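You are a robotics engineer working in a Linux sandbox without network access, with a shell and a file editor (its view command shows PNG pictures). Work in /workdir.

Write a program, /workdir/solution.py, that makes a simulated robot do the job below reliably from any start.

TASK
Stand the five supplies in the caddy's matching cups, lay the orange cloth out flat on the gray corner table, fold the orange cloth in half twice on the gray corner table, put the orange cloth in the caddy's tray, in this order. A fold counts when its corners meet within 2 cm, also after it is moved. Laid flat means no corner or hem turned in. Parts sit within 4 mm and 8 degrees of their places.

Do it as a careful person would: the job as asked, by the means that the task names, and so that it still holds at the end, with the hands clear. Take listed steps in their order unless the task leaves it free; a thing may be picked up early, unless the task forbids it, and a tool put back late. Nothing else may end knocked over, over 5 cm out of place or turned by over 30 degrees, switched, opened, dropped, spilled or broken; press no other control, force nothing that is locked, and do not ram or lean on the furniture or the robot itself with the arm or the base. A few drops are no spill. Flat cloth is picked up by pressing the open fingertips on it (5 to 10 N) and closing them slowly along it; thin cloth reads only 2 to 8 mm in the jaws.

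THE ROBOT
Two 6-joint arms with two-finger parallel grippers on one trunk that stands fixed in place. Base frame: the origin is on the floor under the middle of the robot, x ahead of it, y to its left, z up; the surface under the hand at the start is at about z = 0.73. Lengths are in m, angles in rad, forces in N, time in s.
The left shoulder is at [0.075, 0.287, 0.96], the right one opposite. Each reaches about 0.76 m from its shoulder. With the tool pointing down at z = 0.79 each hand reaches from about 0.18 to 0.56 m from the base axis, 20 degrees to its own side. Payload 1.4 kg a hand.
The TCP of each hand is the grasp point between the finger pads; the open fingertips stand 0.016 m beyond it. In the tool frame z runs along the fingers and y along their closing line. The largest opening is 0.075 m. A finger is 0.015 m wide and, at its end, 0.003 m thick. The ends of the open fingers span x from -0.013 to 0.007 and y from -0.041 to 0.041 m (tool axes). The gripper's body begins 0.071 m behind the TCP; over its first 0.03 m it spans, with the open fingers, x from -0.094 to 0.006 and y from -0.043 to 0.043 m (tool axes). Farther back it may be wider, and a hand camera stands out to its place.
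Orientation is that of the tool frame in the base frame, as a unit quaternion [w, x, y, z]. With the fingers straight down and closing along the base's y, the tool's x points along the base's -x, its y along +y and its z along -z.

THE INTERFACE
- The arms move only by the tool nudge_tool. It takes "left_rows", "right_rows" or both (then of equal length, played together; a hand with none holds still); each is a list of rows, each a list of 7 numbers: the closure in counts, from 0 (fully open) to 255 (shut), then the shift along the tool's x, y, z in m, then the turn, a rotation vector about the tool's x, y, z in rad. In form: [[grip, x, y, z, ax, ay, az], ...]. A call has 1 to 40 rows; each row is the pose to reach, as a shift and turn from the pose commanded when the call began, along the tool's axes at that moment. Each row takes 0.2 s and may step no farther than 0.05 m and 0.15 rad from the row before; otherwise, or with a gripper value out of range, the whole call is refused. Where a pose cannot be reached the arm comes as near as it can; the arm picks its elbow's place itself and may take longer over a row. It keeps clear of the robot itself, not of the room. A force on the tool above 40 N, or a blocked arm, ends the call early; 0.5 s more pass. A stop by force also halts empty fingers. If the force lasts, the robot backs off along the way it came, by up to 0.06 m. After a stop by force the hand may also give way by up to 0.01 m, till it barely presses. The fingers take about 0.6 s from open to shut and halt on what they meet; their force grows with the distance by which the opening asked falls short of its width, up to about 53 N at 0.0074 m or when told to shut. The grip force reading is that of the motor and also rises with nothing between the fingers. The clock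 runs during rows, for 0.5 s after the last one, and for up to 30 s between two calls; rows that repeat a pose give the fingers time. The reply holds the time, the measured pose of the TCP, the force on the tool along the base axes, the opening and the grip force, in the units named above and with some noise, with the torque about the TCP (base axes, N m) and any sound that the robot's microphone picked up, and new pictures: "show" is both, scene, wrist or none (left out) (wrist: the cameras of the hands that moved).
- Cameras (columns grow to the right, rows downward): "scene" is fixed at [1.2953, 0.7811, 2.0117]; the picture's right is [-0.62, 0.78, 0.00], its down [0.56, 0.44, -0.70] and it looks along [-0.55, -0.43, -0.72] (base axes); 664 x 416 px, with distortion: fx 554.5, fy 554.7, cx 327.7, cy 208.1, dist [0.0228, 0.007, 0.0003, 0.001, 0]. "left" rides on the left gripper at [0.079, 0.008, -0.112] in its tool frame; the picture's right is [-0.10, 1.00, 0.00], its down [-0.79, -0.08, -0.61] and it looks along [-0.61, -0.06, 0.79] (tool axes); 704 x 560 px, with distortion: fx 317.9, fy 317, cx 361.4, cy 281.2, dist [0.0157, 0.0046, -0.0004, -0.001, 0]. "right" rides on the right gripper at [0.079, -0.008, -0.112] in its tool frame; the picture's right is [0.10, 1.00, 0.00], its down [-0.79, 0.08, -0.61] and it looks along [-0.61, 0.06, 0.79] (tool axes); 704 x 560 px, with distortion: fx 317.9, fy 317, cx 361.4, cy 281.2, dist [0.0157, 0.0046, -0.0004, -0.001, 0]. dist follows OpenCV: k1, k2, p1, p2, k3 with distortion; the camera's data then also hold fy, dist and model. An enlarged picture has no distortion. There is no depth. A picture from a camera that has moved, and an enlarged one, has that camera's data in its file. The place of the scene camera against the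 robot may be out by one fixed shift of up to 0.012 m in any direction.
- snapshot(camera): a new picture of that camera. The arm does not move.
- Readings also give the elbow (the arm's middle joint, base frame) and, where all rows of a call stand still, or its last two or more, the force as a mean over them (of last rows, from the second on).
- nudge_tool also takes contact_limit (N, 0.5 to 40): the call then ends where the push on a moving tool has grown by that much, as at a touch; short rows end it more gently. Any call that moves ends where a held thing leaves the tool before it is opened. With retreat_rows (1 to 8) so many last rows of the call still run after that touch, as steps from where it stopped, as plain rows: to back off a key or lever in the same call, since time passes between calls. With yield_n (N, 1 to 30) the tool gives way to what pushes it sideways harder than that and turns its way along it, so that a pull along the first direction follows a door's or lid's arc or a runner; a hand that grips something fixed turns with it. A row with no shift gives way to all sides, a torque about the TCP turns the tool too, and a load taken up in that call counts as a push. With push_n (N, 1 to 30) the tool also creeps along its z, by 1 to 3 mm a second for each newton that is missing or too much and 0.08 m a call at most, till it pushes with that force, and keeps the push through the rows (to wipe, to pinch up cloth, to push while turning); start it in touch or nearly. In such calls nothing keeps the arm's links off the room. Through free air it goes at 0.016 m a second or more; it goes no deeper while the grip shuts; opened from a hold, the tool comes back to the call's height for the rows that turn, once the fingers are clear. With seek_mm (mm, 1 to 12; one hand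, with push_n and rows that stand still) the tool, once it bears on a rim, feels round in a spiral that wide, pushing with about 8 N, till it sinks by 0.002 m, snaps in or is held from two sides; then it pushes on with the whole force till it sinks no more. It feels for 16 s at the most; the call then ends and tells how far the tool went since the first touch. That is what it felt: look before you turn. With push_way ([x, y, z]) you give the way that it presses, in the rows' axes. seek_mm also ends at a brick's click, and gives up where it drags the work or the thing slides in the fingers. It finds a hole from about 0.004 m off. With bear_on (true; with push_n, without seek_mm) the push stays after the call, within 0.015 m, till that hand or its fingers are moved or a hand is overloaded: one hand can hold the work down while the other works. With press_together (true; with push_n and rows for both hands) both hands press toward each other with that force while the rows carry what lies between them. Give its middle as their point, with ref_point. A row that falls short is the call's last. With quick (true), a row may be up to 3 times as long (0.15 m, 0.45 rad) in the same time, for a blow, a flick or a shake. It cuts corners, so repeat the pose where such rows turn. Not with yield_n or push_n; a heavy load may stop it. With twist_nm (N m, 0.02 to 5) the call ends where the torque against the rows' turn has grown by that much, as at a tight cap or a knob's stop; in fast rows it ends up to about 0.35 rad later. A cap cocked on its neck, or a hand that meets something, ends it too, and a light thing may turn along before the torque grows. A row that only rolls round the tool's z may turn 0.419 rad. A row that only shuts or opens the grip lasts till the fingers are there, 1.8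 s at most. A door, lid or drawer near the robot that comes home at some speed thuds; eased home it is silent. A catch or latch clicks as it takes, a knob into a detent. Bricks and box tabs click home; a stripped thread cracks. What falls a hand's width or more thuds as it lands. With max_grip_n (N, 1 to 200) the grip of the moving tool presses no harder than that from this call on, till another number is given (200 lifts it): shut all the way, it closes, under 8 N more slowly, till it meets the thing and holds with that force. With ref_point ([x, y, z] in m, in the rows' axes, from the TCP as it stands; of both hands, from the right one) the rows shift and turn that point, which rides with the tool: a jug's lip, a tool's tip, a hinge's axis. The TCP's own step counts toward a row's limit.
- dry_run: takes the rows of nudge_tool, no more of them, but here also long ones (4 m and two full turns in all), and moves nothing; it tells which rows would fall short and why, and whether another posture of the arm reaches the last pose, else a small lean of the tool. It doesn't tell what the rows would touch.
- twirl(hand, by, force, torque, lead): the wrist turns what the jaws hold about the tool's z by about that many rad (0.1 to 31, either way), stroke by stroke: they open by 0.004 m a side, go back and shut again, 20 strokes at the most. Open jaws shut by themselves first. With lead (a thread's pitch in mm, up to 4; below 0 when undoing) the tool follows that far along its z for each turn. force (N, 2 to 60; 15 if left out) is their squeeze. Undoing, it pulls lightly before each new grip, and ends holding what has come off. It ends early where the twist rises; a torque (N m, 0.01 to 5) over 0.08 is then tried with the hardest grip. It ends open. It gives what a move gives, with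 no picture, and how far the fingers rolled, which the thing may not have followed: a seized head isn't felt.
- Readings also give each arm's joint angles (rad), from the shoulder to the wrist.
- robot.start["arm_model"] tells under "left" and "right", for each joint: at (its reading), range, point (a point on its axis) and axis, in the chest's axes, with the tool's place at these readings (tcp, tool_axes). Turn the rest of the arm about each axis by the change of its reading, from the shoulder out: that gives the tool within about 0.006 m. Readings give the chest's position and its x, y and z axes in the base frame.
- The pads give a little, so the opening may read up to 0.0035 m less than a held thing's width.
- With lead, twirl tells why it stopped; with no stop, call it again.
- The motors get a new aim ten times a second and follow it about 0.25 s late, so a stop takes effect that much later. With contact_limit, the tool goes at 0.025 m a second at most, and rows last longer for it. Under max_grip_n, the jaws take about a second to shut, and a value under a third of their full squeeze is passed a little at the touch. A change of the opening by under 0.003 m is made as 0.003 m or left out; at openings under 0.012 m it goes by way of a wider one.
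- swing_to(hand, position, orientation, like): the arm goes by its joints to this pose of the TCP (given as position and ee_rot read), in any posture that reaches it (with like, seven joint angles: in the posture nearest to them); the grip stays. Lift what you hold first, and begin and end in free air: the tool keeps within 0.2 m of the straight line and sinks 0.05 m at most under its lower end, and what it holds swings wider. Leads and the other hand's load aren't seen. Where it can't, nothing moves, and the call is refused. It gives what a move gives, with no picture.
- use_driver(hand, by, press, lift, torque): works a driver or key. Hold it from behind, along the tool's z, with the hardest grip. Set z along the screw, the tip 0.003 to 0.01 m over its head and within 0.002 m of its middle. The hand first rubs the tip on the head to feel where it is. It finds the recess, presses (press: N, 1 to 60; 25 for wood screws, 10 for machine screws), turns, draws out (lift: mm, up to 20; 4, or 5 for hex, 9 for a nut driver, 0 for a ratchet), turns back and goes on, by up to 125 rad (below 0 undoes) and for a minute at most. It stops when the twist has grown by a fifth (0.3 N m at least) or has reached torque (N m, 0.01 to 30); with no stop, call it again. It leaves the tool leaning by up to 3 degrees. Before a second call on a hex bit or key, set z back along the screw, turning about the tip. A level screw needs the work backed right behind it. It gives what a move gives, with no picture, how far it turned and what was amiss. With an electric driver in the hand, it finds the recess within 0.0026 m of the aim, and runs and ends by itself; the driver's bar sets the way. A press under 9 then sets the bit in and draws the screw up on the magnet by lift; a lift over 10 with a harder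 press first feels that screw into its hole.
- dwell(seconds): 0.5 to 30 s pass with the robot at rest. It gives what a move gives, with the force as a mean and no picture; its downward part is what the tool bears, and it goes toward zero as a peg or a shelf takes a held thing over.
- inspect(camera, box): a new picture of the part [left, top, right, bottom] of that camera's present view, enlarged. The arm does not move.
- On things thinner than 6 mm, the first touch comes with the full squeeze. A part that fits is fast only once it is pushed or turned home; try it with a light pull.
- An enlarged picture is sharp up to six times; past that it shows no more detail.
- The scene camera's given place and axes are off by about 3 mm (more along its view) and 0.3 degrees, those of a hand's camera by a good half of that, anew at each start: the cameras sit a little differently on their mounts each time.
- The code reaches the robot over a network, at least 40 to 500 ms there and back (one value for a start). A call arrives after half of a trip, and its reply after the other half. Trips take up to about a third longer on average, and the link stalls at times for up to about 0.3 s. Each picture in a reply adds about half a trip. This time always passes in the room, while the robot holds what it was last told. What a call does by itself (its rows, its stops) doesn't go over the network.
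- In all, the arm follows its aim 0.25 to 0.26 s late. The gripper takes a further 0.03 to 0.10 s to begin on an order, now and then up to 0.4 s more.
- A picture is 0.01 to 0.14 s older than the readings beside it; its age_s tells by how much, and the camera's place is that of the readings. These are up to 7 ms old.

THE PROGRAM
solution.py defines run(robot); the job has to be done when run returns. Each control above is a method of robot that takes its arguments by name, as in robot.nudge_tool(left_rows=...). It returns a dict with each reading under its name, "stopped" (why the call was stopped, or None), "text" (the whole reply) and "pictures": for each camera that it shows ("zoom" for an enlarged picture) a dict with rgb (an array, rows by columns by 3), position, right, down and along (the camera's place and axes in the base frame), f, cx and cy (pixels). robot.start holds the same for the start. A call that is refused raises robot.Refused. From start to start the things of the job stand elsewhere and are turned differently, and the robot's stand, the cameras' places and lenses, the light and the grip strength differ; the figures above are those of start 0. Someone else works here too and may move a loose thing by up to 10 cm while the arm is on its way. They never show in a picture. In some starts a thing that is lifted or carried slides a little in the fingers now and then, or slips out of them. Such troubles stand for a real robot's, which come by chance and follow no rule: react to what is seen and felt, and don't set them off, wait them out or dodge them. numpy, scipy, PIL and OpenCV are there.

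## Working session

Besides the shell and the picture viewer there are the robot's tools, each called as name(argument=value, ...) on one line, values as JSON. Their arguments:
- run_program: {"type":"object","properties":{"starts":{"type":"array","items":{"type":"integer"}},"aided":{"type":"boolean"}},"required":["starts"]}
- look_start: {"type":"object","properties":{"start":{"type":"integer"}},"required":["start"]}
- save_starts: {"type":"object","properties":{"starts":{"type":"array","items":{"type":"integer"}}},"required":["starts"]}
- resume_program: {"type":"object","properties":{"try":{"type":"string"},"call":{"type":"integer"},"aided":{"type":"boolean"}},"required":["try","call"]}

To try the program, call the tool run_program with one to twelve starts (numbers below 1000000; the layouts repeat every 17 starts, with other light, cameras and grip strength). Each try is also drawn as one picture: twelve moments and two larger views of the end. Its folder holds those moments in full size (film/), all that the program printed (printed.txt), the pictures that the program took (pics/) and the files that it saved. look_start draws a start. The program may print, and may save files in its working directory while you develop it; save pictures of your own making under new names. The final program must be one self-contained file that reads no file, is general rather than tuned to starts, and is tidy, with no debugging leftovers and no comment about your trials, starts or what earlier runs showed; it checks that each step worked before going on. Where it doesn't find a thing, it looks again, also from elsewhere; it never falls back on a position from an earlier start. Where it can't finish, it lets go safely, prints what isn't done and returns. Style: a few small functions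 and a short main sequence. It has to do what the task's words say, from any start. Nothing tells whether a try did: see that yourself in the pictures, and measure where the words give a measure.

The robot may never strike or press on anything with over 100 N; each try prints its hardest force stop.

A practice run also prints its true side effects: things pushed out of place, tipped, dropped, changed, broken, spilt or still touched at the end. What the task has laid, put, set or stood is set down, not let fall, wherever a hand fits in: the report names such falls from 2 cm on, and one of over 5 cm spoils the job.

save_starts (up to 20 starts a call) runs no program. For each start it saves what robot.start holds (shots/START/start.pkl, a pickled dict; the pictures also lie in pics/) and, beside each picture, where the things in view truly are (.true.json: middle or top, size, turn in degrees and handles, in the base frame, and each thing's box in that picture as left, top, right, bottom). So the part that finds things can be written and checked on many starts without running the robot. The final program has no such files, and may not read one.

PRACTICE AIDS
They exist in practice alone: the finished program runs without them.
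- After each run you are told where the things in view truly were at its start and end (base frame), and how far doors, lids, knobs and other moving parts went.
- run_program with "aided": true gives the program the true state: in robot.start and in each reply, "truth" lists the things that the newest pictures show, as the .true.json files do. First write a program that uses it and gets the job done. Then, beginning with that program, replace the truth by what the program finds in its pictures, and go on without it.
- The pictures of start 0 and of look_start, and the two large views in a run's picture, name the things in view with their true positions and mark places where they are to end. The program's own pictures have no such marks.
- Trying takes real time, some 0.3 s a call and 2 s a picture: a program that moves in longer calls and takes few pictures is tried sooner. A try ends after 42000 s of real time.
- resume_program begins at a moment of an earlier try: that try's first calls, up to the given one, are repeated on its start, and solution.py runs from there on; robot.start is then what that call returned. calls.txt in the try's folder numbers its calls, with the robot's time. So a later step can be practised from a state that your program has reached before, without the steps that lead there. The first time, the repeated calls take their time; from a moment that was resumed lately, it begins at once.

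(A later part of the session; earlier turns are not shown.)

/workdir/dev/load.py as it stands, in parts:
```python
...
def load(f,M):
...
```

```bash
cd /workdir; cat dev/sheet.py; for d in runs/019_start*; do echo == $d; grep -v -E "regard|aim|enter|rest|take|put|survey" $d/log.txt | cut -c1-200 | head -14; done 2>/dev/null | head -120; python - <<'E'
import json,glob
for f in glob.glob('shots/0/pics/*scene*.true.json'):
    for t in json.load(open(f))['things']:
        if 'cloth' in t['name'] or 'caddy' in t['name']: print(t)
E
```

```text
import sys,cv2,numpy as np
def sheet(files,out,cols=3,scale=1.0,labels=None):
    ims=[cv2.imread(f) if isinstance(f,str) else f for f in files]
    ims=[cv2.resize(i,None,fx=scale,fy=scale,interpolation=cv2.INTER_AREA if scale<1 else cv2.INTER_CUBIC) for i in ims]
    h=max(i.shape[0] for i in ims);w=max(i.shape[1] for i in ims)
    rows=(len(ims)+cols-1)//cols
    o=np.zeros((rows*h,cols*w,3),np.uint8)
    for k,i in enumerate(ims):
        i=i.copy()
        lab=labels[k] if labels else (files[k] if isinstance(files[k],str) else str(k))
        cv2.putText(i,lab[-40:],(4,14),0,0.45,(0,0,0),3);cv2.putText(i,lab[-40:],(4,14),0,0.45,(0,255,255),1)
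        o[k//cols*h:k//cols*h+i.shape[0],k%cols*w:k%cols*w+i.shape[1]]=i
    cv2.imwrite(out,o)
if __name__=='__main__':
    sheet(sys.argv[4:],sys.argv[1],int(sys.argv[2]),float(sys.argv[3]))
== runs/019_start109
79 slid[400,254] sides [300,298,304,298] area 0.0895 gaps [303,303,303,303,432,424] 0.733 mid [422,254] yaw 0
132  meet [[-2,-20],[-13,-19]] over 3 left [[0,0,7],[1,0,6]]
141 fold1 [296,303,37,28,305,297] [[36,9,7],[28,2,5]] 0.752
151 one sides [156,310,158,296] area 0.0494 gaps [296,303,37,28,305,297] 0.752 mid [322,235] yaw 1
175 turned sides [302,154,300,154] area 0.0483 gaps [295,303,37,28,305,296] 0.752 mid [400,172] yaw 0
221  meet [[0,20],[-33,-2]] over 0 left [[-3,5,11],[-2,7,3]]
230 fold2 [19,10,28,17,13,35] [(1,15,-13,4),(2,-2,9,0),(0,-1,-5,-2),(3,-12,10,-2)] 0.77
240 two sides [120,150,143,132] area 0.0217 gaps [19,10,28,17,13,35] 0.77 mid [295,191] yaw 14
251 MOVE False stopped in row 3 (left hand): the arm was blocked (arm near the robot's body); the commanded pose is now the measured one
256 MOVE False fell short
== runs/019_start117
88 slid[400,230] sides [302,300,306,298] area 0.0900 gaps [302,300,304,301,430,422] 0.733 mid [400,221] yaw -1
150  meet [[-32,-25],[-17,-30]] over 0 left [[0,0,6],[2,0,8]]
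159 fold1 [292,297,56,41,313,283] [[55,10,6],[41,7,0]] 0.751
176 one sides [165,304,146,290] area 0.0476 gaps [292,297,56,41,313,283] 0.751 mid [301,190] yaw -7
210 turned sides [291,141,300,163] area 0.0494 gaps [295,300,55,32,318,282] 0.75 mid [365,147] yaw 12
233 slid[395,167] sides [294,138,295,164] area 0.0502 gaps [294,297,55,31,317,279] 0.75 mid [385,179] yaw 1
287  meet [[-9,13],[-26,2]] over 0 left [[-1,2,6],[3,-1,8]]
293 MOVE True fell short
297 fold2 [45,38,46,68,56,79] [(1,34,-14,3),(2,5,21,0),(3,-34,28,0),(0,-6,-35,-2)] 0.766
313 two sides [157,162,146,119] area 0.0243 gaps [45,38,46,68,56,79] 0.766 mid [294,178] yaw -9
347 MOVE True fell short
347 pinch3 [39,23,41,53,70,34] [(3,-11,10,11),(2,-5,31,3),(1,17,-3,-5),(0,0,-38,-9)] 0.776
371 tray [231,82,72,161,200,138] [[54,32,-36],[74,-143,-1]] 0.787
== runs/019_start25
75 plan ('yellow',[175,-571,760],5,0.6,'cup')
133 plan ('red',[290,-496,774],5,0.4,'cup')
176 plan ('white',[382,-575,785],5,0.3,'cup')
222 plan ('purple',[214,-455,780],5,0.4,'cup')
268 plan ('blue',[291,-622,742],5,11.0,'lay')
302 plan ('blue',[298,-234,744],5,5.4,'stand')
349 plan ('blue',[303,-236,769],5,0.8,'cup')
410 check_cups [True,True,True,True,True]
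== runs/019_start4
74 plan ('blue',[433,-397,771],5,0.7,'cup')
127 plan ('yellow',[255,-522,760],5,0.9,'cup')
176 plan ('red',[359,-441,774],5,2.4,'cup')
238 plan ('white',[360,-593,751],5,11.5,'lay')
238 plan ('purple',[441,-565,745],5,16.4,'lay')
279 plan ('white',[400,-92,752],5,4.8,'stand')
324 plan ('white',[370,-104,782],5,1.8,'cup')
378 plan ('purple',[441,-565,745],5,16.3,'lay')
411 plan ('purple',[400,-93,746],5,4.9,'stand')
453 plan ('purple',[405,-134,776],5,4.2,'cup')
506 check_cups [True,True,True,True,True]
== runs/019_start51
77 slid[400,230] sides [300,298,304,298] area 0.0897 gaps [303,301,303,302,431,423] 0.733 mid [376,231] yaw 0
119  meet [[28,-12],None] over 17 left [[1,1,7],[0,0,9]]
137 fold1 [296,303,42,41,312,292] [[-37,13,17],[-40,6,10]] 0.748
145 one sides [151,298,158,316] area 0.0493 gaps [296,303,42,41,312,292] 0.748 mid [426,225] yaw 1
167 turned sides [296,164,313,152] area 0.0496 gaps [292,296,43,41,307,286] 0.748 mid [513,141] yaw 3
187 slid[395,167] sides [300,158,314,150] area 0.0495 gaps [296,302,43,41,312,290] 0.748 mid [407,170] yaw 1
219  meet [[44,-5],None] over 15 left [[0,0,4],[1,-2,8]]
227 fold2 [129,68,101,38,81,144] [(0,49,6,5),(2,-23,-33,4),(1,-70,57,-4),(3,45,-31,-4)] 0.771
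236 two sides [161,162,163,174] area 0.0279 gaps [129,68,101,38,81,144] 0.771 mid [437,172] yaw 5
273 pinch3 [115,35,101,62,87,110] [(2,-10,-39,11),(0,51,25,5),(3,21,-29,-4),(1,-62,45,-13)] 0.769
291 tray [239,72,215,38,35,258] [[-180,119,3],[9,37,0]] 0.778
== runs/019_start56
76 slid[400,230] sides [300,300,304,298] area 0.0892 gaps [302,303,303,302,432,423] 0.733 mid [417,225] yaw 0
128  meet [None,None] over 3 left [[-1,-1,5],[1,0,7]]
150 fold1 [297,303,77,77,319,300] [[-75,12,16],[-76,6,13]] 0.747
160 one sides [172,300,172,308] area 0.0537 gaps [297,303,77,77,319,300] 0.747 mid [432,222] yaw 0
183 turned sides [286,177,318,175] area 0.0537 gaps [289,286,78,78,309,287] 0.748 mid [520,143] yaw 1
203 slid[395,167] sides [298,178,312,172] area 0.0546 gaps [297,302,77,75,319,299] 0.748 mid [414,166] yaw 2
240  meet [None,None] over 5 left [[-1,-1,7],[0,0,7]]
250 fold2 [141,89,148,72,112,189] [(2,-36,-54,6),(0,51,18,5),(3,53,-54,-6),(1,-70,90,-7)] 0.759
258 two sides [176,176,180,192] area 0.0333 gaps [141,89,148,72,112,189] 0.759 mid [433,170] yaw 1
295 pinch3 [134,63,145,65,112,152] [(0,49,19,27),(3,35,-38,-1),(2,-24,-61,-4),(1,-60,79,-23)] 0.784
315 tray [216,236,72,63,234,236] [[43,52,26],[23,59,3]] 0.774
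== runs/019_start61
87 slid[400,230] sides [300,300,308,298] area 0.0900 gaps [303,302,303,301,431,423] 0.733 mid [402,227] yaw 0
138  meet [[38,-35],None] over 35 left [[2,1,10],[0,0,4]]
147 fold1 [290,302,83,106,331,288] [[-81,22,3],[-106,8,4]] 0.752
158 one sides [139,298,150,311] area 0.0476 gaps [290,302,83,106,331,288] 0.752 mid [446,210] yaw 4
184 turned sides [282,157,321,137] area 0.0470 gaps [286,288,84,102,324,278] 0.751 mid [538,127] yaw 10
208 slid[395,167] sides [290,157,324,135] area 0.0470 gaps [289,298,85,103,330,284] 0.752 mid [407,179] yaw 5
246  meet [None,None] over 0 left [[0,1,4],[1,-1,4]]
260 fold2 [132,92,115,105,133,175] [(2,-43,-44,3),(0,62,39,1),(1,-67,69,-3),(3,47,-65,-3)] 0.764
271 two sides [161,160,193,165] area 0.0293 gaps [132,92,115,105,133,175] 0.764 mid [440,186] yaw 6
302 pinch3 [98,44,118,104,131,127] [(0,51,48,13),(3,18,-51,4),(2,-26,-57,-3),(1,-43,60,-12)] 0.78
339 tray [197,174,47,101,165,219] [[-21,42,7],[37,94,0]] 0.775
== runs/019_start69
80 slid[400,230] sides [302,298,304,298] area 0.0898 gaps [302,301,304,303,432,423] 0.733 mid [416,225] yaw -0
130  meet [[24,-25],[-7,-24]] over 3 left [[0,1,8],[-1,-1,5]]
143 fold1 [296,302,24,38,299,302] [[24,3,4],[38,-2,2]] 0.758
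153 one sides [152,303,155,297] area 0.0478 gaps [296,302,24,38,299,302] 0.758 mid [340,212] yaw 6
176 turned sides [294,156,298,150] area 0.0454 gaps [294,302,23,39,298,301] 0.758 mid [400,145] yaw 0
221  meet [[16,29],[6,-7]] over 0 left [[1,-6,7],[2,3,6]]
230 fold2 [108,30,65,45,48,93] [(1,63,16,7),(3,-30,12,0),(2,-1,4,-3),(0,-33,-33,-4)] 0.773
239 two sides [162,111,139,142] area 0.0228 gaps [108,30,65,45,48,93] 0.773 mid [329,157] yaw 10
267 pinch3 [151,30,71,75,89,101] [[71,4,4],[-36,-66,3]] 0.787
288 tray [118,122,34,41,110,129] [(1,17,-54,32),(2,17,-55,-2),(0,-34,42,-14),(3,0,66,-14)] 0.785
== runs/019_start72
90 slid[400,285] sides [300,302,306,302] area 0.0904 gaps [303,301,304,304,432,424] 0.733 mid [404,290] yaw 0
139  meet [[-3,-5],[-9,-4]] over 3 left [[0,-1,6],[-1,0,6]]
149 fold1 [289,302,25,21,294,297] [[25,5,2],[19,-8,4]] 0.748
160 one sides [164,310,156,296] area 0.0497 gaps [289,302,25,21,294,297] 0.748 mid [318,289] yaw 1
185 turned sides [289,149,301,162] area 0.0474 gaps [289,301,26,20,296,296] 0.748 mid [385,216] yaw 10
207 slid[395,222] sides [277,147,299,159] area 0.0459 gaps [286,300,22,22,294,293] 0.753 mid [388,232] yaw 10
230 slid[395,222] sides [290,146,300,160] area 0.0469 gaps [292,301,23,21,296,298] 0.752 mid [392,228] yaw 0
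285  meet [[15,34],None] over 0 left [[2,-1,12],[9,14,0]]
295 fold2 [54,68,19,55,35,80] [(1,18,-30,7),(2,16,-12,0),(0,11,23,-4),(3,-44,20,-4)] 0.77
305 two sides [184,161,160,144] area 0.0276 gaps [54,68,19,55,35,80] 0.77 mid [327,267] yaw -1
== runs/019_start81
== runs/019_start87
82 slid[400,230] sides [304,300,308,298] area 0.0909 gaps [303,302,304,304,432,424] 0.733 mid [416,231] yaw 0
121  meet [None,None] over 1 left [[0,2,2],[-1,0,1]]
130 fold1 [294,303,122,128,337,309] [[-122,14,4],[-128,5,0]] 0.753
140 one sides [148,300,164,307] area 0.0496 gaps [294,303,122,128,337,309] 0.753 mid [447,227] yaw 4
164 turned sides [294,169,330,147] area 0.0512 gaps [291,292,122,129,332,302] 0.754 mid [545,150] yaw 7
186 slid[395,167] sides [298,169,318,146] area 0.0510 gaps [295,300,126,128,337,309] 0.752 mid [413,169] yaw 0
230  meet [None,None] over 0 left [[1,3,2],[1,1,2]]
252 fold2 [137,124,121,124,178,176] [(1,-70,49,31),(2,-57,-65,-9),(3,67,-54,-10),(0,59,70,-12)] 0.785
262 two sides [149,163,154,169] area 0.0269 gaps [137,124,121,124,178,176] 0.785 mid [454,187] yaw 10
273 MOVE False fell short
279 MOVE False None
296 MOVE False fell short
296 pinch3 [104,91,123,132,173,143] [(1,-48,44,33),(0,41,80,-9),(2,-42,-72,-10),(3,47,-52,-14)] 0.784
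328 tray [196,41,237,118,77,265] [[-191,140,10],[-8,118,3]] 0.784
{'name': 'green caddy', 'centre': [0.383, -0.144, 0.742], 'size': [0.214, 0.27, 0.024], 'yaw': -97.0, 'tilt': 0, 'foot_top_z': [0.73, 0.754], 'box': [228, 163, 333, 240]}
{'name': 'orange cloth', 'centre': [0.554, 0.382, 0.731], 'corners': [[0.387, 0.249, 0.731], [0.689, 0.22, 0.731], [0.709, 0.519, 0.714], [0.41, 0.551, 0.731]], 'top_z': 0.732, 'own_corners': [[0.41, 0.551, 0.731], [0.387, 0.249, 0.731], [0.689, 0.22, 0.731], [0.709, 0.519, 0.714]], 'lies_open': 1.0, 'box': [307, 261, 467, 393]}
{'name': "caddy's tray", 'top': [0.348, -0.14, 0.734], 'size': [0.206, 0.192], 'yaw': -97.0}
```

```bash
cd /workdir; python dev/sheet.py dev/s1.png 3 0.75 runs/019_start109/z0[2-4]*.jpg runs/019_start109/z0[7-9]*.jpg runs/024_start36/z*fold1.jpg runs/024_start36/z*_up.jpg runs/024_start36/z*fold2.jpg; python -c "
import cv2; print(cv2.imread('dev/s1.png').shape)"
```

```text
(933, 1494, 3)
```

View /workdir/dev/s1.png

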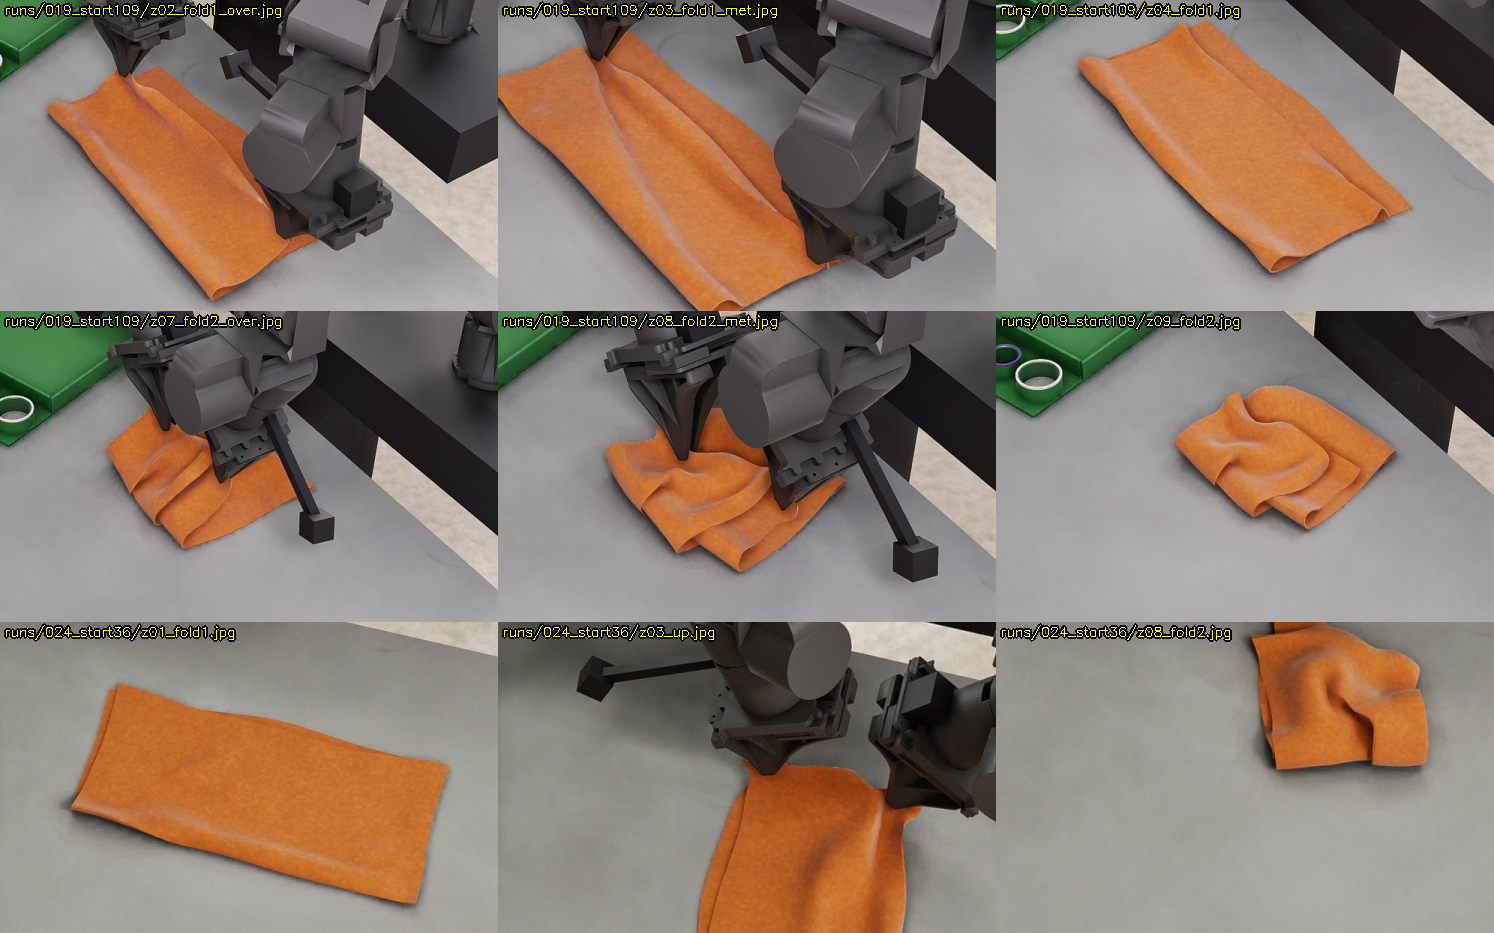

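```bash
cd /workdir; for r in 022 023 024; do for s in 0 18 36 54 72 90 108 126 144 162 180 198; do echo $r $s $(grep -m1 pinch runs/${r}_start$s/log.txt | cut -d' ' -f3-) $(grep -m1 fold1 runs/${r}_start$s/log.txt| cut -d' ' -f2-); done; done; cat dev/w4.py dev/load.py
```

```text
022 0 pinch [6,12] [[-1,-1,0],[-1,0,3]] [2.1,2.5] [1.9,2.3] span 273 fold1_hang [[-2,6,2],[-3,6,-1]] top 199 [1.9,2.3]
022 18 pinch [6,12] [[-1,-3,-1],[1,1,4]] [2.4,2.4] [2.4,2.4] span 269 fold1_hang [[-15,6,9],[-4,2,1]] top 199 [2.4,2.4]
022 36 pinch [7,12] [[-3,0,2],[2,2,5]] [2.1,1.8] [2.1,1.8] span 278 fold1_hang [[-1,5,1],[-27,8,-1]] top 200 [2.1,1.8]
022 54 pinch [12,11] [[-1,1,7],[2,3,4]] [2.2,2.2] [2.2,2.2] span 272 fold1_hang [[-1,5,0],[-5,8,-4]] top 196 [2.2,2.2]
022 72 pinch [11,10] [[0,2,4],[0,1,3]] [2.1,2.6] [1.8,2.3] span 264 fold1_hang [[-10,-3,21],[-21,-2,0]] top 190 [1.8,2.3]
022 90 pinch [11,14] [[1,1,2],[-1,0,6]] [2.2,2.2] [2.2,2.2] span 274 fold1_hang [[-5,4,1],[-4,4,-2]] top 194 [2.2,2.2]
022 108 pinch [10,7] [[-2,3,1],[-2,1,2]] [2.0,2.0] [2.0,1.7] span 271 fold1_hang [[-1,5,-1],[-18,11,-13]] top 195 [2.0,1.7]
022 126 pinch [5,10] [[-3,-1,2],[1,2,5]] [2.0,2.3] [2.0,2.3] span 270 fold1_hang [[-26,-4,24],[-19,-8,1]] top 192 [2.0,2.3]
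022 144 pinch [8,12] [[-1,0,4],[-2,0,3]] [2.3,2.7] [2.3,2.3] span 275 fold1_hang [[-5,5,0],[-4,5,-4]] top 194 [2.3,2.3]
022 162 pinch [6,12] [[-3,-1,0],[-1,2,2]] [1.6,2.1] [1.6,1.8] span 274 fold1_hang [[-2,2,3],[-3,3,0]] top 196 [1.6,1.8]
022 180 pinch [10,13] [[-1,1,4],[0,1,3]] [2.2,2.6] [1.9,2.4] span 272 fold1_hang [[-1,5,1],[-2,6,0]] top 198 [1.9,2.4]
022 198 pinch [7,11] [[-1,-3,3],[0,0,4]] [2.0,2.4] [2.0,2.2] span 276 fold1_hang [[-1,5,3],[-5,6,-2]] top 198 [2.0,2.2]
023 0 pinch [6,8] [[0,-1,0],[-2,0,4]] [2.1,2.1] [1.9,2.1] span 273 fold1 [[-9,2],[-24,4]] top 19
023 18 pinch [8,7] [[-2,-2,-2],[1,2,4]] [2.4,2.4] [2.2,2.4] span 271 fold1 [[3,3],[-3,4]] top 16
023 36 pinch [7,13] [[0,-1,2],[-1,1,5]] [2.6,2.1] [2.3,1.8] span 282 fold1 [[-6,5],[-5,11]] top 14
023 54 pinch [12,12] [[0,0,7],[1,2,4]] [2.5,2.5] [2.2,2.2] span 272 fold1 [[-4,2],[-10,4]] top 14
023 72 pinch [10,8] [[0,2,5],[-1,1,4]] [2.1,1.8] [2.1,1.8] span 274 fold1 [[-15,6],[-19,7]] top 29
023 90 pinch [10,13] [[0,0,1],[-1,1,5]] [2.2,2.5] [2.2,2.5] span 275 fold1 [[-8,7],[-4,11]] top 16
023 108 pinch [8,10] [[-1,-1,2],[-1,0,2]] [2.0,2.0] [2.0,2.0] span 273 fold1 [[-7,7],[-39,8]] top 20
023 126 pinch [10,10] [[-1,-1,1],[1,1,5]] [2.3,2.6] [2.3,2.3] span 271 fold1 [[-23,9],[-3,9]] top 28
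023 144 pinch [9,11] [[0,1,5],[2,2,3]] [2.3,2.3] [1.9,1.9] span 275 fold1 [[-5,2],[-8,6]] top 14
023 162 pinch [10,11] [[-1,3,-1],[0,1,2]] [2.3,2.3] [2.1,1.8] span 271 fold1 [[-1,8],[-5,11]] top 15
023 180 pinch [10,12] [[0,1,4],[-2,1,2]] [2.2,2.4] [1.9,2.4] span 273 fold1 [[-6,0],[-7,8]] top 14
023 198 pinch [10,12] [[3,2,2],[-1,3,4]] [2.2,2.2] [2.0,1.8] span 274 fold1 [[-25,13],[-6,13]] top 29
024 0 pinch [8,11] [[0,0,-1],[-1,1,3]] [2.1,2.3] [2.1,2.1] span 274 fold1 [[-8,7],[-4,8]] top 16
024 18 pinch [6,12] [[-2,-2,-1],[-1,1,4]] [2.4,2.7] [2.2,2.4] span 270 fold1 [[11,1],[-4,2]] top 21
024 36 pinch [9,14] [[-1,-1,1],[-2,1,5]] [2.3,2.1] [2.1,1.8] span 282 fold1 [[-7,7],[-5,7]] top 15
024 54 pinch [13,11] [[1,2,7],[1,1,3]] [2.5,2.5] [2.2,2.2] span 270 fold1 [[-5,5],[-8,7]] top 14
024 72 pinch [9,12] [[1,1,4],[-2,0,3]] [2.1,2.1] [2.1,1.8] span 275 fold1 [[-6,5],[-35,9]] top 19
024 90 pinch [6,15] [[-1,-1,1],[0,0,5]] [2.2,2.5] [2.0,2.5] span 276 fold1 [[-7,6],[-7,7]] top 16
024 108 pinch [10,11] [[0,1,0],[-2,1,2]] [2.0,2.0] [2.0,2.0] span 269 fold1 [[-19,7],[-6,9]] top 30
024 126 pinch [7,10] [[-2,-2,1],[-1,1,5]] [2.3,2.6] [2.0,2.3] span 273 fold1 [[-4,1],[-7,2]] top 12
024 144 pinch [10,13] [[0,2,4],[2,2,3]] [2.3,2.3] [2.3,1.9] span 275 fold1 [[-4,7],[-8,8]] top 14
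024 162 pinch [4,11] [[0,-2,1],[-1,2,2]] [1.8,2.3] [1.6,1.8] span 271 fold1 [[-4,2],[-35,6]] top 16
024 180 pinch [10,11] [[2,4,4],[-1,1,2]] [2.2,2.6] [1.9,2.4] span 271 fold1 [[-8,7],[-5,9]] top 15
024 198 pinch [10,12] [[1,2,3],[-1,0,4]] [2.2,2.4] [2.0,2.4] span 274 fold1 [[-8,3],[-8,8]] top 15
import sys; sys.path[:0]=['dev']
import prog as M; from prog import *; from load import *
ims=[]
for a in sys.argv[2:]:
    d,t0,t1=a.split(':'); es=[e for e in load(f'runs/{d}/views.pkl',M) if float(t0)<=e['t']<=float(t1)]
    for e in es:
        v=e['view']; im=v.rgb.copy(); t=next((t for t in e['truth'] or [] if t['name']=='orange cloth'),None)
        if t:
            for i,p in enumerate(v.project(np.array(t['own_corners']))): cv2.circle(im,tuple(np.clip(p,-999,2000).round().astype(int).tolist()),4,[(255,0,255),(0,255,0),(0,0,255),(0,255,255)][i],1)
        im=im[40:340,170:560].copy(); cv2.putText(im,f"{d[9:]} {v.arm.side[0]} {e['t']:.0f}",(3,14),0,.5,(255,255,0),1); ims.append(im)
n=int(sys.argv[1]); ims+=[ims[0]*0]*(-len(ims)%n); im=np.vstack([np.hstack(ims[i:i+n]) for i in range(0,len(ims),n)]); s=min(1,1400/im.shape[1])
cv2.imwrite('dev/s1.png',cv2.resize(im,None,fx=s,fy=s,interpolation=cv2.INTER_AREA)[...,::-1])
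import pickle,glob,cv2,numpy as np
def load(f,M):
    out=[]
    with open(f,'rb') as h:
        while True:
            try: e=pickle.load(h)
            except EOFError: break
            a=M.Arm.__new__(M.Arm); a.__dict__=e['view']['arm']; v=M.View.__new__(M.View); v.__dict__=e['view']; v.arm=a; e['view']=v; out.append(e)
            if 'jpg' in e: v.rgb=cv2.imdecode(e.pop('jpg'),1); v.whole=cv2.imdecode(e.pop('whole'),0); v.maps={}; v.free=v.without([]).free
            if 'whole' not in v.__dict__: v.whole=np.uint8(v.rgb.max(2)>0); v.hand=[v.pixels(p) for p in M.hand_parts(a.width)[:5]]
    return out
NAMES=dict(white='alcohol bottle',purple='glue stick',yellow='grease jar',red='needle tube',blue='oil bottle')
def truth(es):
    T={}
    for e in es: T.update({t['name']:t for t in e['truth'] or []})
    return T
```

```bash
cd /workdir; for s in 0 18 36 54 72 90 108 126 144 162 180 198; do echo $s $(grep -m2 fold1 runs/022_start$s/log.txt| cut -d' ' -f2-); done; grep -n "def let_go" -A6 dev/exp15.py; grep -n "fold1" dev/exp15.py; python dev/sheet.py dev/s1.png 3 0.7 runs/024_start{72,108,162,18}/z*fold1.jpg runs/023_start{126,198,108,0}/z*fold1.jpg runs/022_start126/z*fold1_hang.jpg
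```

```text
0 fold1_hang [[-2,6,2],[-3,6,-1]] top 199 [1.9,2.3] fold1 [[-6,6,2],[-6,6,1]] top 15 [25.0,24.6]
18 fold1_hang [[-15,6,9],[-4,2,1]] top 199 [2.4,2.4] fold1 [[7,3,2],[-1,1,2]] top 21 [24.6,24.8]
36 fold1_hang [[-1,5,1],[-27,8,-1]] top 200 [2.1,1.8] fold1 [[-3,6,2],[-7,7,0]] top 14 [25.2,25.0]
54 fold1_hang [[-1,5,0],[-5,8,-4]] top 196 [2.2,2.2] fold1 [[-4,8,2],[-7,12,0]] top 17 [24.5,24.8]
72 fold1_hang [[-10,-3,21],[-21,-2,0]] top 190 [1.8,2.3] fold1 [[9,2,2],[-6,3,1]] top 17 [25.0,24.7]
90 fold1_hang [[-5,4,1],[-4,4,-2]] top 194 [2.2,2.2] fold1 [[-7,5,1],[-8,6,0]] top 16 [25.2,24.6]
108 fold1_hang [[-1,5,-1],[-18,11,-13]] top 195 [2.0,1.7] fold1 [[-11,8,0],[-12,8,0]] top 29 [24.8,24.5]
126 fold1_hang [[-26,-4,24],[-19,-8,1]] top 192 [2.0,2.3] fold1 [[4,-7,2],[-5,-6,0]] top 16 [24.9,24.6]
144 fold1_hang [[-5,5,0],[-4,5,-4]] top 194 [2.3,2.3] fold1 [[-4,4,1],[-8,5,1]] top 14 [25.5,24.3]
162 fold1_hang [[-2,2,3],[-3,3,0]] top 196 [1.6,1.8] fold1 [[-1,2,1],[-7,2,0]] top 14 [25.3,25.1]
180 fold1_hang [[-1,5,1],[-2,6,0]] top 198 [1.9,2.4] fold1 [[-5,7,2],[-5,7,1]] top 15 [25.0,25.2]
198 fold1_hang [[-1,5,3],[-5,6,-2]] top 198 [2.0,2.2] fold1 [[-6,7,2],[-5,7,1]] top 15 [25.2,24.8]
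70:def let_go(rig,h):
71-    rig.set_fingers(h.arms,.04,4); a=h.arms[0]; h.move([[a.leaned(raised(a.pose,up))] for up in(.03,.08)],step=.015); rig.look(a); park(rig,a)
72-def run_cloth(robot,k):
73-    rig=begin(robot); R,L=rig.right,rig.left; d=(.014,.022,.03)[k%3]; hang=k//3%2; force=(7,13)[k//6%2]
74-    for s in rig.supplies: s.done=True
75-    cloth=see_cloth(rig,[.5,.33]); y0=np.clip(caddy_left(rig)+.085,.09,.155); log('d',mm(d),'hang',hang,'force',force)
76-    cloth=place_cloth(rig,cloth,np.array([.41,y0+.14,TABLE]),0,.035,'slid'); park(rig,L)
77:    drape(rig,cloth,(.012,.012),8,.04,(25,200)[k%2],np.array([.42,y0+.135,TABLE]),'fold1',1)
```

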